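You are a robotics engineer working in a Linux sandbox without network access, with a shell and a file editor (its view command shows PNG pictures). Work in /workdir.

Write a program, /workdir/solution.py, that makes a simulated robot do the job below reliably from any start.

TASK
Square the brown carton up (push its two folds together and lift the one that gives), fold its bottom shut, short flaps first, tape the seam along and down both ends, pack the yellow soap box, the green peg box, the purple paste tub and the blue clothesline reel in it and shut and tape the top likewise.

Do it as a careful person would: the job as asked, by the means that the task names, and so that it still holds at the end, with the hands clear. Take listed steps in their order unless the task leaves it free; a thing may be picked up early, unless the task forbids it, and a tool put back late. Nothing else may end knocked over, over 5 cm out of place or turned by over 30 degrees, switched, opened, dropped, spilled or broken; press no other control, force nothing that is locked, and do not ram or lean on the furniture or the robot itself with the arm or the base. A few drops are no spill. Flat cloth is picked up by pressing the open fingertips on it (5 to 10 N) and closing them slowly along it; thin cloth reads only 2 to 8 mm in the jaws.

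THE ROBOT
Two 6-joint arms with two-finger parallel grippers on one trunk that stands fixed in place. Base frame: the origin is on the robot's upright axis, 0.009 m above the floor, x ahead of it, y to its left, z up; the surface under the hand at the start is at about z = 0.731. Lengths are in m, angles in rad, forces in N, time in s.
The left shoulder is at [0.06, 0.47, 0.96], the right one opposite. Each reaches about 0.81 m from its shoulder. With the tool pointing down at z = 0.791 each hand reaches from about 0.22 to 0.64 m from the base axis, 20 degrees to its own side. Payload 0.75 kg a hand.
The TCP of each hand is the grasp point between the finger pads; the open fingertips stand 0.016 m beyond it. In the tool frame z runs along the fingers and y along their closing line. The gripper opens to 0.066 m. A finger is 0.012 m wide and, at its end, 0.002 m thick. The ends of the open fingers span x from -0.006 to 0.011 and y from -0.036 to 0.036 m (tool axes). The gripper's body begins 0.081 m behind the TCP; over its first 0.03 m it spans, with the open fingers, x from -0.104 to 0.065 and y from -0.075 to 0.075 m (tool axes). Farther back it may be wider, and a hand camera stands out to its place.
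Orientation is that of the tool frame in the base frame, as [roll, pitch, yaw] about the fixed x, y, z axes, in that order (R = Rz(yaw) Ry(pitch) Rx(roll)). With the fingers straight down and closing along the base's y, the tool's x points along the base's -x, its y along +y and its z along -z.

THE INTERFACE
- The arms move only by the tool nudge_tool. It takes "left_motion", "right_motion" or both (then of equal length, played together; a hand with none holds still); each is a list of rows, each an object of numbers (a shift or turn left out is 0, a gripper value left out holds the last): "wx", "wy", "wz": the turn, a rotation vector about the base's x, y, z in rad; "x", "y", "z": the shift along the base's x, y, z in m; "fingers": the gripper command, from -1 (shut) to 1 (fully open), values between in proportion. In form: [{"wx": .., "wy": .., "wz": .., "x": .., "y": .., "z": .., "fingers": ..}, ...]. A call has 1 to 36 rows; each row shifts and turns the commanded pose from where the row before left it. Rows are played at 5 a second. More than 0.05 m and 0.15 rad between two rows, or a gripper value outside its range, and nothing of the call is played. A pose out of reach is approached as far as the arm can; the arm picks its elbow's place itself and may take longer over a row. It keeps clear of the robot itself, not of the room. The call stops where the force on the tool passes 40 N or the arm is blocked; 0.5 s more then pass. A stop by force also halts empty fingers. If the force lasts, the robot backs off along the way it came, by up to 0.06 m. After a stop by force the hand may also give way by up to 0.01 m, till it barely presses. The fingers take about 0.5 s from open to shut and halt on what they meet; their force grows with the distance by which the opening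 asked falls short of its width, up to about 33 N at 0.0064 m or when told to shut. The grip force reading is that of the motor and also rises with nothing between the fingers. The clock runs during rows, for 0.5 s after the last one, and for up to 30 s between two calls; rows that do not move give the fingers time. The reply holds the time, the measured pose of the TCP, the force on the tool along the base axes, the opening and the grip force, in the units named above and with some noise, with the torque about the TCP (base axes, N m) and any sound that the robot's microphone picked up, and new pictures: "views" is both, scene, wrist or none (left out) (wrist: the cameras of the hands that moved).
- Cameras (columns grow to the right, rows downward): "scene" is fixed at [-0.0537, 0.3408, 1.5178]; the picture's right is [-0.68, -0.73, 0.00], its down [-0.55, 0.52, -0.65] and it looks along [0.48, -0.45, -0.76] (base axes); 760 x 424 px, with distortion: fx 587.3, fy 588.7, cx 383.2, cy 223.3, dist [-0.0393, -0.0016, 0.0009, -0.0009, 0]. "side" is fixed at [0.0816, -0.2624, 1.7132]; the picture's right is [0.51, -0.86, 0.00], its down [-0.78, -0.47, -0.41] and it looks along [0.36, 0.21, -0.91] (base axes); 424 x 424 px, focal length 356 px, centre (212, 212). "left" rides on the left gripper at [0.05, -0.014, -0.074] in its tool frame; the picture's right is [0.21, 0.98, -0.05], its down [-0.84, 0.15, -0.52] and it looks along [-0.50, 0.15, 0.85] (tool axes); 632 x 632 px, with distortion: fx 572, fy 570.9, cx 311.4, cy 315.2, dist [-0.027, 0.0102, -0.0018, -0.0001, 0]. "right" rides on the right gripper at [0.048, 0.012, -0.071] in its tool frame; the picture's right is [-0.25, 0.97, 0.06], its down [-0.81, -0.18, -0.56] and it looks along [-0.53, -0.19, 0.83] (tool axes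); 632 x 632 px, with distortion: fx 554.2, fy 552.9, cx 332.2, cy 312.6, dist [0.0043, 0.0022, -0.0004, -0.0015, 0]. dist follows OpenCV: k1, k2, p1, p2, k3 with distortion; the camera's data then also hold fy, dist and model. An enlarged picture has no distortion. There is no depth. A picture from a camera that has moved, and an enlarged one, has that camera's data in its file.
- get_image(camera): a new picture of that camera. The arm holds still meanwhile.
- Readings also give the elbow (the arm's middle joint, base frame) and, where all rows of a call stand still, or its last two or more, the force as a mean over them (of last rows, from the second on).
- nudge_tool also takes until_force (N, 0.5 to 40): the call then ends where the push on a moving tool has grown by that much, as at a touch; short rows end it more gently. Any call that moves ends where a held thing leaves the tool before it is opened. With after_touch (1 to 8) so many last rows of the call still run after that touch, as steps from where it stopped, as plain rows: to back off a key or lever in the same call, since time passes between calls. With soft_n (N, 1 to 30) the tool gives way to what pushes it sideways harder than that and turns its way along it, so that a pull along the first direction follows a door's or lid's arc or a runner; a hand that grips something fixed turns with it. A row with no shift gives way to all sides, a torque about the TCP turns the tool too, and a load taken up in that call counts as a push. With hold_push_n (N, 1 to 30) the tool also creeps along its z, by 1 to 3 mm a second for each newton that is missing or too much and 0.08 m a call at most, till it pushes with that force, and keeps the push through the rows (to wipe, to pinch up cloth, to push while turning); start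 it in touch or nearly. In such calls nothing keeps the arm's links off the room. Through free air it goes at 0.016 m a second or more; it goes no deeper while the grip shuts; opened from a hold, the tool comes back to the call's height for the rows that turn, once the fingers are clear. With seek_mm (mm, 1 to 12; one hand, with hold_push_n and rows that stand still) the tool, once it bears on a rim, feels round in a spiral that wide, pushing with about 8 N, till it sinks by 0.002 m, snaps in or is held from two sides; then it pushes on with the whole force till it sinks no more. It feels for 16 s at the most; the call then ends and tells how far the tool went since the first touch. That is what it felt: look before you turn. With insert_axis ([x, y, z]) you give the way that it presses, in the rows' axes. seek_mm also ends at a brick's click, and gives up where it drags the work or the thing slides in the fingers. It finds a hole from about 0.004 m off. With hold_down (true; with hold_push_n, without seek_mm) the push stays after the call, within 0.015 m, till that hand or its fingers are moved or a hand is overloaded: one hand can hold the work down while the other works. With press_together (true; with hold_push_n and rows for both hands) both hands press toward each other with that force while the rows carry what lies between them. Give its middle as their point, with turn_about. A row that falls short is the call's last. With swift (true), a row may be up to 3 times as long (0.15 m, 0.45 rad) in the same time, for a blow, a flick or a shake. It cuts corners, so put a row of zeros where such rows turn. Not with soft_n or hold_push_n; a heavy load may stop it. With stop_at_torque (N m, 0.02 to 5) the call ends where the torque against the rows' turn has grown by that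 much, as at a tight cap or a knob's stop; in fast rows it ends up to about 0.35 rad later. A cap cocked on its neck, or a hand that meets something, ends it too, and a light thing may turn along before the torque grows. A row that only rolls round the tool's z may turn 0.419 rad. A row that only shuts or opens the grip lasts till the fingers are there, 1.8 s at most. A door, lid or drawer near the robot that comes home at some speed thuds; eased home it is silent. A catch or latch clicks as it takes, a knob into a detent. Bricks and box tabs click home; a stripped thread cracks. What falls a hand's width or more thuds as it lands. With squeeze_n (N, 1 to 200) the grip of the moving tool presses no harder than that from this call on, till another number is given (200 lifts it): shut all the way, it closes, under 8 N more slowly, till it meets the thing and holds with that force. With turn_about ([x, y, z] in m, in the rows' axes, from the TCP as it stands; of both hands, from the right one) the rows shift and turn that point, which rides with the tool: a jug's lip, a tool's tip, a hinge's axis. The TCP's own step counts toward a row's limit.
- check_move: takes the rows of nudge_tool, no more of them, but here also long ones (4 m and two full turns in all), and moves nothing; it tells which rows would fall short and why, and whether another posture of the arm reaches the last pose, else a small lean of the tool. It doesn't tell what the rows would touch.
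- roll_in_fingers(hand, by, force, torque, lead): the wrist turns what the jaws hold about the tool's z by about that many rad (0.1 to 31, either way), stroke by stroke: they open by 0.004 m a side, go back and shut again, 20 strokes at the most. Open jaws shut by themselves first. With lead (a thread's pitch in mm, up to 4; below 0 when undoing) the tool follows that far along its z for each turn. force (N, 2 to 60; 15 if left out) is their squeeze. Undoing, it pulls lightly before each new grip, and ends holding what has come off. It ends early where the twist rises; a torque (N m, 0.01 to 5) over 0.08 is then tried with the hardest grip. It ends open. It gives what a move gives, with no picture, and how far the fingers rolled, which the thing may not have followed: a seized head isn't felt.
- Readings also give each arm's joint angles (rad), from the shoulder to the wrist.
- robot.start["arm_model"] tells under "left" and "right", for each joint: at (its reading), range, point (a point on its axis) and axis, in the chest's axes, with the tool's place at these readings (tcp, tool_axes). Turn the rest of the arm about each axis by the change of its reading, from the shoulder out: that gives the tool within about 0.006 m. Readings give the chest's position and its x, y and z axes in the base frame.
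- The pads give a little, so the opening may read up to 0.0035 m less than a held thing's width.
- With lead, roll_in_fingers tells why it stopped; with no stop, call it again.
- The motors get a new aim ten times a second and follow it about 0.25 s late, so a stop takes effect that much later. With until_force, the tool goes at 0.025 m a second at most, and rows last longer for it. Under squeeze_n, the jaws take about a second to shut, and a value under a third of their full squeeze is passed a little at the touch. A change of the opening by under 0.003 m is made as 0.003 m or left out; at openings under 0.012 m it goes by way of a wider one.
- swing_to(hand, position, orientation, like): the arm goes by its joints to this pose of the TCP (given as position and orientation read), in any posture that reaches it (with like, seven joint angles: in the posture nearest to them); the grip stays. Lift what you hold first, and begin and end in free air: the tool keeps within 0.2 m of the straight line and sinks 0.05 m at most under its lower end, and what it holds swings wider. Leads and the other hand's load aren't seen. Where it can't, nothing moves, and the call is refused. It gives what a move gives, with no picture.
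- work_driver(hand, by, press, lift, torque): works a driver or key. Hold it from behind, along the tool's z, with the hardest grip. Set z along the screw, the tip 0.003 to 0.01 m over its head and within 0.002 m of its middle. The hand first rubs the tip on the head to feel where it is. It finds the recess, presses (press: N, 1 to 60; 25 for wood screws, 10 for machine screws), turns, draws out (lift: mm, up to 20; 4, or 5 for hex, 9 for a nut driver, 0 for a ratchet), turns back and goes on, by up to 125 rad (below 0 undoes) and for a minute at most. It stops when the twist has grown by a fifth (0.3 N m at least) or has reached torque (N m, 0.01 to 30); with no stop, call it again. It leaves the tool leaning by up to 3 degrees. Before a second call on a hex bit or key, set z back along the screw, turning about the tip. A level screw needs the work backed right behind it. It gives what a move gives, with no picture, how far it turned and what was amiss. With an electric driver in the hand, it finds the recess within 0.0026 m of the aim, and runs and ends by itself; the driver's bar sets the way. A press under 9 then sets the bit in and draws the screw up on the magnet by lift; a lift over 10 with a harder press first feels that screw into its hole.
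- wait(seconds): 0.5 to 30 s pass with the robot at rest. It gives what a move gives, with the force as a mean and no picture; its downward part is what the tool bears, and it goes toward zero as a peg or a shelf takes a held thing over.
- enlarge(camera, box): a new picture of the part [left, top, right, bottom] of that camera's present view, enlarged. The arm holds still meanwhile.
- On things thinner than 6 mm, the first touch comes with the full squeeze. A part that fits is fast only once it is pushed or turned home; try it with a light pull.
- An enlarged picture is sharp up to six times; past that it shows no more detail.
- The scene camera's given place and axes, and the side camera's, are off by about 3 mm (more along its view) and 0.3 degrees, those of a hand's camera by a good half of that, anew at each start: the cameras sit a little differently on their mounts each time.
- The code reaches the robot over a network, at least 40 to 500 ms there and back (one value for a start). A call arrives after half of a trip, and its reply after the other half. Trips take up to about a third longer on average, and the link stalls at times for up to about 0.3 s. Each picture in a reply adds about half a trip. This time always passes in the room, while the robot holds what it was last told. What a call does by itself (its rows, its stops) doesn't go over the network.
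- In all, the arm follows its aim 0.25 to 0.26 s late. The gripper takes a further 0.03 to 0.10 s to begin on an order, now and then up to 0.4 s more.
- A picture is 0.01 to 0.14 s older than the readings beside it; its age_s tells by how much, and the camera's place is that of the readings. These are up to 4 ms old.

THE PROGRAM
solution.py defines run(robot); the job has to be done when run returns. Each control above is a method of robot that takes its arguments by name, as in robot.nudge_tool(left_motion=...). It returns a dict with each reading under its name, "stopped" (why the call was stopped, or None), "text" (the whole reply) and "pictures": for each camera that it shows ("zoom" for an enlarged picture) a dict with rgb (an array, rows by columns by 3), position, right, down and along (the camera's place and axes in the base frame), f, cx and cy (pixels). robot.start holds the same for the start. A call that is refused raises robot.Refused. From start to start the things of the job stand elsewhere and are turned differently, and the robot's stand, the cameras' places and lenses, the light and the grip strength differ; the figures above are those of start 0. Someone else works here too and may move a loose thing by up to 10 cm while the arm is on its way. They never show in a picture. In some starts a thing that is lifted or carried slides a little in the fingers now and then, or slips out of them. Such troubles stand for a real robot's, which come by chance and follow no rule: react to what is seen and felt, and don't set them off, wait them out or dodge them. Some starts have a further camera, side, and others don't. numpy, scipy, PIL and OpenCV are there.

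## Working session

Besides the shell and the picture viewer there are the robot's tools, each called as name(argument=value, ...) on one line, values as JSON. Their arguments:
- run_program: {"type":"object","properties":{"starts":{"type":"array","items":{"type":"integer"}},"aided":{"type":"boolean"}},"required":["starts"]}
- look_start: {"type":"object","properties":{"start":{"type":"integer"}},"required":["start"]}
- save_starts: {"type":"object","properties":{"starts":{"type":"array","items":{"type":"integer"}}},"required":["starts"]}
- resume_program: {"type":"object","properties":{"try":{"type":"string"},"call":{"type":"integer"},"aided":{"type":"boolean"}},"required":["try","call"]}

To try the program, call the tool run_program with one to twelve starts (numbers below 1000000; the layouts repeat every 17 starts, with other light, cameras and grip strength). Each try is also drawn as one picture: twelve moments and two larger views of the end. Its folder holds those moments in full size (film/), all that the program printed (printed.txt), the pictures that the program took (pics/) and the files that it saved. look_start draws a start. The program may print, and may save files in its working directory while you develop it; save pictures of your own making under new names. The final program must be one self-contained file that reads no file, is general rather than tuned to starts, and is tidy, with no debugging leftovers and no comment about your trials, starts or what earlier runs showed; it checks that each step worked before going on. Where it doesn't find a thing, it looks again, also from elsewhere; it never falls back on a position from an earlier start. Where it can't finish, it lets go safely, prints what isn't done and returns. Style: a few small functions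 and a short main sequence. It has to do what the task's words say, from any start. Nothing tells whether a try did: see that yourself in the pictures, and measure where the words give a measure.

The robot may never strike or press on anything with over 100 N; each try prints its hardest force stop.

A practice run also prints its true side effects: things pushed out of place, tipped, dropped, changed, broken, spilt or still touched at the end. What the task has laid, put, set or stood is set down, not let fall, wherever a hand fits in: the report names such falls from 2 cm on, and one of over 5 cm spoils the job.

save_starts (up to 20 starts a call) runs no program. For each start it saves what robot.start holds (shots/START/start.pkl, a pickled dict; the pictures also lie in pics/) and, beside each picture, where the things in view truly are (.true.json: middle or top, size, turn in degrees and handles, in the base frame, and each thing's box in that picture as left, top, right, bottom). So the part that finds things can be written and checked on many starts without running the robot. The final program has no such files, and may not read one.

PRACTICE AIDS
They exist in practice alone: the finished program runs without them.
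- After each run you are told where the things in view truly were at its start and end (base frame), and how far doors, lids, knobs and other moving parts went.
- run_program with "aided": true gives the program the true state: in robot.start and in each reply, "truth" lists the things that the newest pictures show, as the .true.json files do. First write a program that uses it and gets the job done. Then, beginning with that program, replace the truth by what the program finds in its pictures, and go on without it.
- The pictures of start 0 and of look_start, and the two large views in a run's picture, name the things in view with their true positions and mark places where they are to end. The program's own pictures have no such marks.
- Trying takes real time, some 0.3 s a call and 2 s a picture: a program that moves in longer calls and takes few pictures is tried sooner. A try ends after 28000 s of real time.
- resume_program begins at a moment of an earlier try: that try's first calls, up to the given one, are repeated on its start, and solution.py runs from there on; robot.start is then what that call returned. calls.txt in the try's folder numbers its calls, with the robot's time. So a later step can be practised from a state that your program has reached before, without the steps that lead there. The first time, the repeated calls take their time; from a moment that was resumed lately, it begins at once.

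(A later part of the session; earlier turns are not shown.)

View /workdir/pics/a.png

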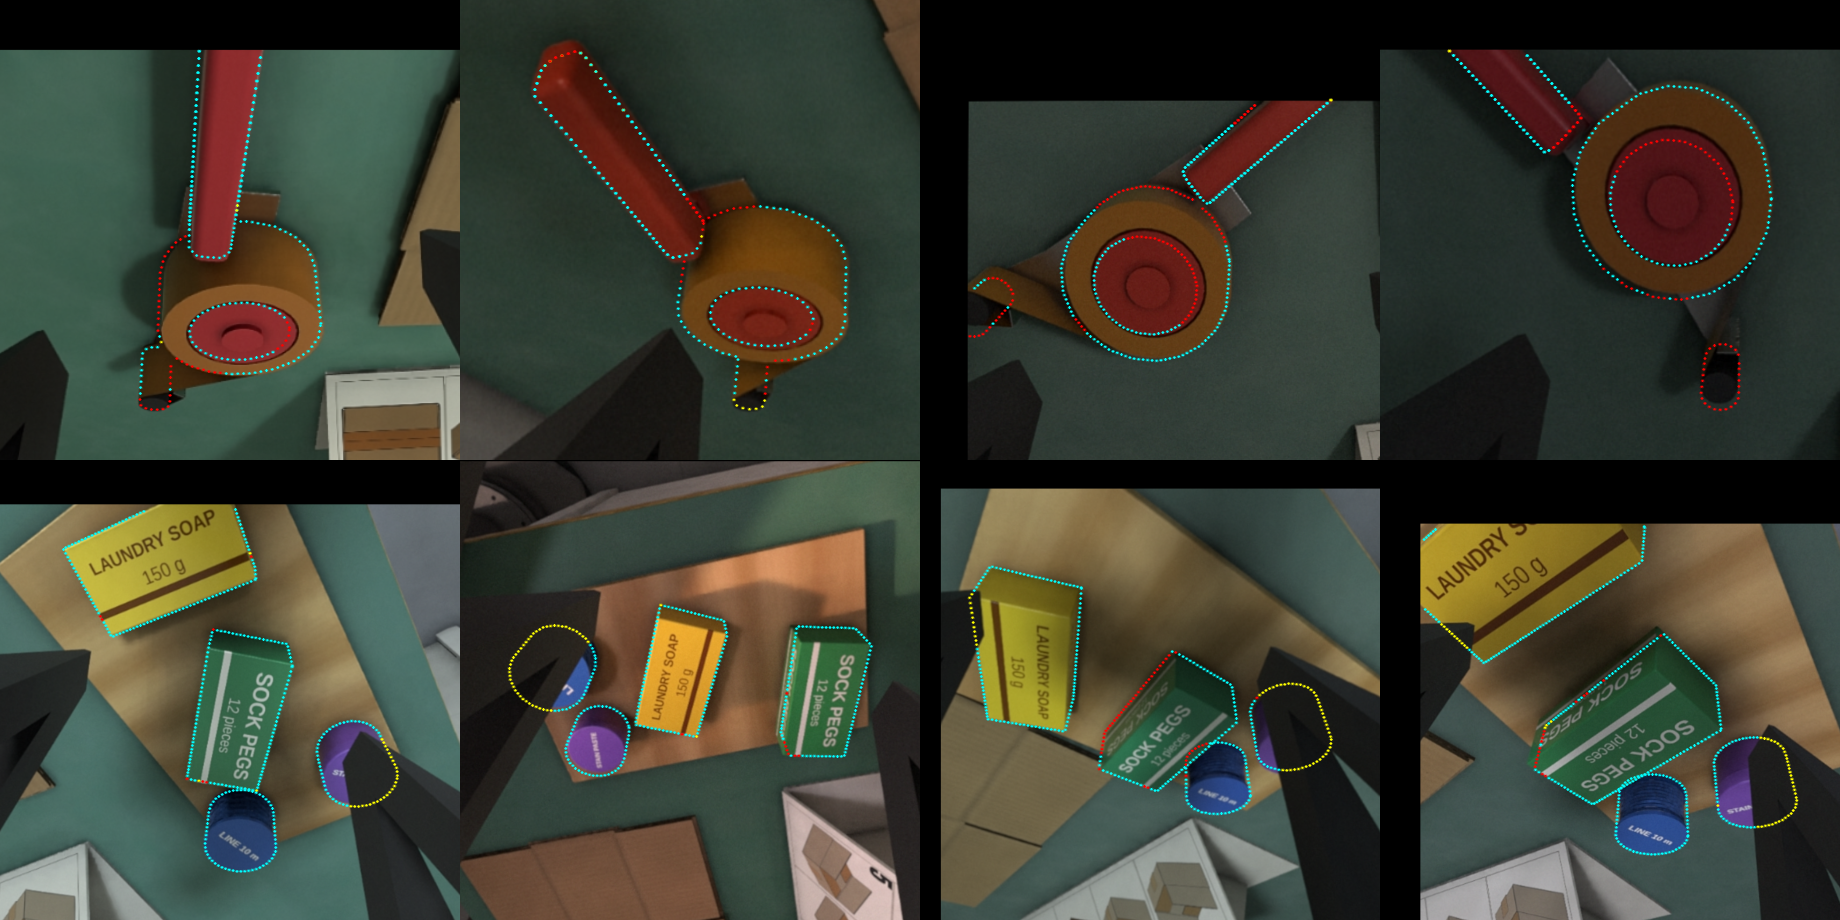

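```bash
cd /workdir && ls -la . dev && cat dev/core.py
```

```text
.:
total 48
drwxr-xr-x  7 agent agent  4096 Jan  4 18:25 .
drwxr-xr-x 22 root  root   4096 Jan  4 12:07 ..
drwxr-xr-x  3 agent agent  4096 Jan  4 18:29 dev
drwxr-xr-x  2 agent agent  4096 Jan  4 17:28 pics
drwxr-xr-x 80 agent agent  4096 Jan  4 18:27 runs
drwxr-xr-x 39 agent agent  4096 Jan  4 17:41 shots
-rw-r--r--  1 agent agent  1283 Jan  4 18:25 solution.py
drwxr-xr-x  3 agent agent  4096 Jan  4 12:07 start0

dev:
total 176
drwxr-xr-x 3 agent agent  4096 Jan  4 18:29 .
drwxr-xr-x 7 agent agent  4096 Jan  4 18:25 ..
drwxr-xr-x 2 agent agent  4096 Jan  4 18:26 __pycache__
-rw-r--r-- 1 agent agent  2999 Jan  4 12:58 calan.py
-rw-r--r-- 1 agent agent  1635 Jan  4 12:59 calfit.py
-rw-r--r-- 1 agent agent  2351 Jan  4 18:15 col.py
-rw-r--r-- 1 agent agent 19603 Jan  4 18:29 core.py
-rwxr-xr-x 1 agent agent   124 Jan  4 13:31 d
-rw-r--r-- 1 agent agent  7831 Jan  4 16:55 dbg.py
-rw-r--r-- 1 agent agent   563 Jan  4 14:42 dq.py
-rw-r--r-- 1 agent agent  2501 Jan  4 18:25 dry.py
-rw-r--r-- 1 agent agent  2443 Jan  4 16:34 grid.py
-rw-r--r-- 1 agent agent   802 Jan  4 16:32 lay.py
-rw-r--r-- 1 agent agent  8542 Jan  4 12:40 lib.py
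-rw-r--r-- 1 agent agent  1770 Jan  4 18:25 log.py
-rwxr-xr-x 1 agent agent   377 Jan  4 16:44 m
-rw-r--r-- 1 agent agent   621 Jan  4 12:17 mont.py
-rw-r--r-- 1 agent agent  1427 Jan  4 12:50 sagfit.py
-rw-r--r-- 1 agent agent   989 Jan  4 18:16 seg.py
-rw-r--r-- 1 agent agent 14184 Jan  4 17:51 steps.py
-rw-r--r-- 1 agent agent 19635 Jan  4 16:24 steps_old.py
-rw-r--r-- 1 agent agent   873 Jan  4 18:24 t1.py
-rw-r--r-- 1 agent agent  1463 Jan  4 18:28 t2.py
-rw-r--r-- 1 agent agent  1024 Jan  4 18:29 t3.py
-rw-r--r-- 1 agent agent   982 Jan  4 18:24 vis.py
-rw-r--r-- 1 agent agent 18405 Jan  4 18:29 vision.py
< truncated lines 111-249 >
....., 2, 2], -1, 1)), np.nan)
        return np.stack([np.stack([waist, upper, fore - upper, np.arctan2(s * M[..., 1, 2], s * M[..., 0, 2]), s * bend,
                                   np.arctan2(s * M[..., 2, 1], -s * M[..., 2, 0])], -1) for s in (1, -1)], -2)

    def trace(self, poses, q):
        """The joint path that follows the poses without a jump from q on, or None."""
        options = self.postures(poses)
        if np.isnan(options).any():
            return None
        path = []
        for pair in options:
            steps = (pair - q + np.pi) % (2 * np.pi) - np.pi
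            q = q + steps[np.argmin(np.abs(steps).sum(1))]
            path.append(q)
        path = np.array(path)
        return path if (path > LIMITS[0]).all() and (path < LIMITS[1]).all() else None

    def droop(self, q):
        """How far the soft joints yield to the weight of the arm and its load, and to its push."""
        T, elbow, wrist = self.links(q + 1e-5 * np.eye(7, 6))
        own = .027 * elbow[:, 2] + .033 * wrist[:, 2] + .007 * T[:, 2, 2]
        work = 9.81 * self.mass * T[:, 2] @ np.r_[self.mass_at, 1] + T[:, :3] @ np.r_[self.push_at, 1] @ self.push
        return ((own[6] - own[:6]) + SOFTNESS * (work[6] - work[:6])) / 1e-5

    def give(self):
        """The matrix of how far the point of push yields to a newton."""
        points = self.tool(self.q + 1e-5 * np.eye(7, 6))[:, :3] @ np.r_[self.push_at, 1]
        J = (points[:6] - points[6]).T / 1e-5
        return J * SOFTNESS @ J.T

    def balls(self, q, opening=None):
        """Centres and radii of balls that cover the fingers, the hand, its load and the arm."""
        half = (self.opening if opening is None else opening) / 2
        fingers = [(FINGER + [0, half, 0, 0]) * [1, s, 1, 1] for s in (1, -1)]
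        local = np.vstack(fingers + [PALM, [[.052, -.013 * self.side, -.078, .016]], self.load])
        T, elbow, wrist = self.links(np.atleast_2d(q))
        centres = np.einsum('nij,kj->nki', T[:, :3, :3], local[:, :3]) + T[:, None, :3, 3]
        s = np.linspace(0, 1, 7)[:, None]
        limbs = [wrist[:, None] * (1 - s) + elbow[:, None] * s, elbow[:, None] * (1 - s[1:]) + self.shoulder * s[1:]]
        return np.concatenate([centres] + limbs, 1), np.r_[local[:, 3], np.full(11, .04), .06, .08]


def gap(balls, blocks, other=None):
    """Least clearance, at each point of a path, from the blocks, from the own upper arm and from other balls."""
    def apart(a, b):
        return (np.linalg.norm(a[0][:, :, None] - b[0][:, None], axis=-1) - a[1][:, None] - b[1]).min((1, 2))

    centres, radii = balls
    own = apart((centres[:, :-13], radii[:-13]), (centres[:, -5::2], radii[-5::2])) - .04
    least = np.minimum((block_distance(centres, blocks) - radii).min(1), own)
    return least if other is None else np.minimum(least, apart(balls, other) - .01)


def fine(strokes):
    """Cuts the hands' equally long lists of poses into short steps; also gives the indices of the corners."""
    out = {hand: [poses[0][None]] for hand, poses in strokes.items()}
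    corners = [0]
    for i in range(1, len(next(iter(strokes.values())))):
        size = max(max(np.linalg.norm(s[i][:3, 3] - s[i - 1][:3, 3]) / .012,
                       np.linalg.norm(rotvec(s[i][:3, :3] @ s[i - 1][:3, :3].T)) / .06) for s in strokes.values())
        n = int(size) + 1
        for hand, s in strokes.items():
            out[hand].append(blend(s[i - 1], s[i], np.arange(1, n + 1) / n))
        corners.append(corners[-1] + n)
    return {hand: np.concatenate(parts) for hand, parts in out.items()}, corners


class Motion:
    """Plans and plays the motions of both arms."""

    def __init__(self, robot):
        self.robot = robot
        self.reply = robot.start
        self.arms = {hand: Arm(hand) for hand in HANDS}
        self.random = np.random.default_rng(0)
        for hand in HANDS:
            self.resync(hand)

    def call(self, name, **arguments):
        reply = getattr(self.robot, name)(**arguments)
        if 'left_position' in reply:
            self.reply = reply
        return reply

    def reading(self, hand):
        return pose(self.reply[hand + '_position'], Rotation.from_euler('xyz', self.reply[hand + '_orientation']).as_matrix())

    def joints(self, hand):
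        """The true joint angles: the readings corrected by the motors' offsets."""
        arm = self.arms[hand]
        return np.delete(self.reply[hand + '_joint angles'], 2) * arm.signs + arm.offset

    def measured(self, hand):
        return self.arms[hand].tool(self.joints(hand))

    def force(self, hand):
        return vec(*self.reply[hand + '_ft_force'])

    def width(self, hand):
        return self.reply[hand + '_grip_width']

    def tool(self, hand):
        return self.arms[hand].tool()

    def other(self, hand):
        arm = self.arms[HANDS[hand == 'left']]
        return arm.balls(arm.q)

    def resync(self, hand):
        """After a stop the arm's command is what holds it where it was measured."""
        arm = self.arms[hand]
        arm.q, arm.lead, arm.push = self.joints(hand), np.zeros(6), np.zeros(3)
        arm.sent, arm.sure = arm.tool(arm.q - arm.offset - arm.droop(arm.q)), False

    def swing(self, hand, q):
        """Sends an arm in free air outright to a nearby posture. False if that was refused or stopped."""
        arm = self.arms[hand]
        motors = q - arm.offset - arm.droop(q)
        T = arm.tool(motors)
        try:
            reply = self.call('swing_to', hand=hand, position=T[:3, 3].tolist(),
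                              orientation=Rotation.from_matrix(T[:3, :3]).as_euler('xyz').tolist(),
                              like=np.insert(motors * arm.signs, 2, 0).tolist())
        except self.robot.Refused:
            return False
        arm.q, arm.sent, arm.lead, arm.sure = q, T, np.zeros(6), True
        if reply['stopped']:
            self.resync(hand)
        return arm.sure

    def play(self, paths, corners=None, speed=.2, grip=None, push=None, **options):
        """Plays equally long joint paths, leading them by the joints' droop and friction. False if it was stopped."""
        cost = 1e-6
        for hand, path in paths.items():
            T = self.arms[hand].tool(path)
            turn = np.linalg.norm(rotvec(T[1:, :3, :3] @ np.swapaxes(T[:-1, :3, :3], 1, 2)), axis=1)
            shift = np.linalg.norm(np.diff(T[:, :3, 3], axis=0), axis=1)
            cost = np.maximum(cost, np.max([shift / min(speed / 5, .034), turn / min(speed * 1.2, .1),
                                            np.abs(np.diff(path, axis=0)).max(1) / .12], 0))
        pushes = {hand: (self.arms[hand].push, (push or {}).get(hand, self.arms[hand].push)) for hand in paths}
        cost = np.maximum(cost, max(np.linalg.norm(b - a) for a, b in pushes.values()) / 2.5 / len(cost))
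        clock = np.r_[0, np.cumsum(cost)]
        marks = clock[[0, -1] if corners is None else corners]
        ticks = np.concatenate([np.linspace(a, b, int(b - a) + 2)[1:] for a, b in zip(marks, marks[1:])])
        for part in np.array_split(ticks, (len(ticks) + 35) // 36):
            rows = {hand + '_motion': [] for hand in paths}
            for (hand, path), tick in itertools.product(paths.items(), part):
                self.arms[hand].push = np.average(pushes[hand], 0, (clock[-1] - tick, tick))
                q = np.array([np.interp(tick, clock, joint) for joint in path.T])
                rows[hand + '_motion'].append(self.row(hand, q, (grip or {}).get(hand)))
            reply = self.call('nudge_tool', **rows, **options)
            if reply['stopped'] or 'out of reach' in reply['text']:
                for hand in paths:
                    self.resync(hand)
                return False
        return True

    def row(self, hand, q, opening):
        """The row of nudge_tool that takes the arm on to q."""
        arm = self.arms[hand]
        arm.lead = np.clip(arm.lead + .7 * (q - arm.q), -FRICTION, FRICTION)
        T = arm.tool(q - arm.offset - arm.droop(q) + arm.lead)
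        shift, turn = shorten(T[:3, 3] - arm.sent[:3, 3], .049), shorten(rotvec(T[:3, :3] @ arm.sent[:3, :3].T), .149)
        row = dict(zip(('x', 'y', 'z', 'wx', 'wy', 'wz'), map(float, np.r_[shift, turn])))
        arm.q, arm.sent = q, pose(arm.sent[:3, 3] + shift, Rotation.from_rotvec(turn).as_matrix() @ arm.sent[:3, :3])
        if opening is not None:
            arm.opening, row['fingers'] = opening, float(np.clip(opening / .033 - 1, -1, 1))
        return row

    def move(self, strokes, speed=.12, **options):
        """Straight moves through the given poses, both hands in step. False if it was stopped."""
        count = max(map(len, strokes.values()))
        poses, corners = fine({hand: [self.tool(hand), *s] + [s[-1]] * (count - len(s)) for hand, s in strokes.items()})
        paths = {hand: self.arms[hand].trace(poses[hand], self.arms[hand].q) for hand in poses}
        if any(path is None for path in paths.values()):
            raise Failed('a pose is out of reach')
        return self.play(paths, corners, speed, **options)

    def press(self, push, **options):
        """Changes the forces with which the hands push where they stand."""
        return self.move({hand: [self.tool(hand)] for hand in push}, push=push, **options)

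    def lag(self, hand):
        """From where the point of push is to where it should be."""
        at = self.arms[hand].push_at
        return place(self.tool(hand), at) - place(self.measured(hand), at)

    def follow(self, strokes, limit=8., speed=.06, bear=np.zeros(3), **options):
        """Moves pose by pose with the force `bear`, and across it with a limited push that makes up for the lag."""
        across = np.eye(3) - np.outer(bear, bear) / max(bear @ bear, 1e-9)
        for i in range(max(map(len, strokes.values()))):
            push = {}
            for hand in strokes:
                arm = self.arms[hand]
                more = np.linalg.solve(arm.give() + .0012 * np.eye(3), across @ self.lag(hand))
                push[hand] = bear + shorten(across @ (arm.push + more), limit)
            if not self.move({hand: [s[min(i, len(s) - 1)]] for hand, s in strokes.items()}, speed, push=push, **options):
                return False
        return True

    def grip(self, openings, **options):
        rows = {hand + '_motion': [self.row(hand, self.arms[hand].q, w) for _ in range(3)] for hand, w in openings.items()}
        if self.call('nudge_tool', **rows, **options)['stopped']:
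            for hand in openings:
                self.arms[hand].sure = False

    def choose(self, hand, candidates, blocks, opening=None, other=None, enough=.025, from_here=False):
        """Of (cost, stroke) pairs, the stroke that the arm follows best; gives its cost, poses and joint path."""
        arm, best = self.arms[hand], (np.inf, None, None)
        for cost, stroke in sorted(candidates, key=lambda c: c[0]):
            if cost >= best[0]:
                break
            poses = fine({hand: [arm.tool()] * from_here + stroke})[0][hand]
            for q in [arm.q] if from_here else arm.postures(poses[0]):
                path = arm.trace(poses, q)
                if path is None:
                    continue
                total = (cost + 20 * max(0, .15 - np.min([path - LIMITS[0], LIMITS[1] - path]))
                         + 4 * max(0, np.abs(np.diff(path, axis=0)).max(initial=0) - .2) + .05 * np.abs(q - arm.q).max()
                         + 20 * max(0, .3 - np.abs(path[:, 4]).min())
                         + 100 * max(0, np.linalg.norm(arm.links(path)[2] - arm.shoulder, axis=1).max() - .58))
                if total < best[0]:
                    total += 200 * max(0, enough - gap(arm.balls(path, opening), blocks, other).min())
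                if total < best[0]:
                    best = total, stroke, path
        return best

    def route(self, hand, goal, blocks):
        """A joint path to the posture `goal` that keeps clear of the blocks and of the other arm."""
        arm, other = self.arms[hand], self.other(hand)
        ends = np.array([arm.q, goal])
        spare = gap(arm.balls(ends), blocks, other)

        def line(a, b):
            return np.linspace(a, b, int(np.max(np.abs(b - a) / vec(.03, .03, .04, .08, .08, .1))) + 2)

        def free(a, b):
            path = line(a, b)
            away = np.abs((path[:, None] - ends) * vec(1, 1, 1, .4, .4, .4)).max(2)
            needed = np.minimum(.03, (spare - .003 + .06 * away).min(1))
            return all((gap(arm.balls(path[k::4]), blocks, other) > needed[k::4]).all() for k in (0, 2, 1, 3) if k < len(path))

        trees = [[(arm.q,)], [(goal,)]]
        chain = (arm.q, goal) if free(arm.q, goal) else None
        for attempt in range(1500):
            if chain:
                return np.concatenate([line(a, b) for a, b in zip(chain, chain[1:])])
            grown, far = trees[attempt % 2], trees[1 - attempt % 2]
            q = ends[0] + np.repeat(self.random.random(2), 3) * (ends[1] - ends[0]) - vec(0, .3, .1, 0, 0, 0)
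            q = np.clip(q + self.random.normal(size=6) * vec(.2, .2, .2, .3, .4, .3) * min(2.5, .5 + attempt / 80), *LIMITS)
            branch = min(grown, key=lambda b: np.linalg.norm(b[-1] - q) + .3 * len(b))
            q = next((p for p in (q, (q + 2 * branch[-1]) / 3) if free(branch[-1], p)), None)
            if q is not None:
                grown.append(branch + (q,))
                twig = min(far, key=lambda b: np.linalg.norm(b[-1] - q))
                if free(q, twig[-1]):
                    chain = (grown[-1] + twig[::-1])[::-1 if attempt % 2 else 1]
        raise Failed(f'the {hand} arm finds no free way')

    def travel(self, hand, goal, blocks, speed=.2):
        """Takes the arm through free air to the posture `goal`; it swings by its joints where the wrist is straight."""
        arm = self.arms[hand]

        def cover(part):
            if abs(part[0, 4]) < .15 and all(self.swing(hand, q) for q in part[::-8][::-1]):
                return True
            return self.play({hand: np.vstack([arm.q, part[np.abs(part - arm.q).sum(1).argmin():]])}, speed=speed)

        for _ in range(3):
            path = self.route(hand, goal, blocks)
            parts = np.split(path, np.flatnonzero(np.diff(np.abs(path[:, 4]) < .15)) + 1)
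            if all(map(cover, parts)) and np.abs(self.joints(hand) - goal).max() < .8:
                if not arm.sure:
                    self.swing(hand, goal)
                return
            self.resync(hand)
        raise Failed(f'the {hand} arm does not get to its place')
```

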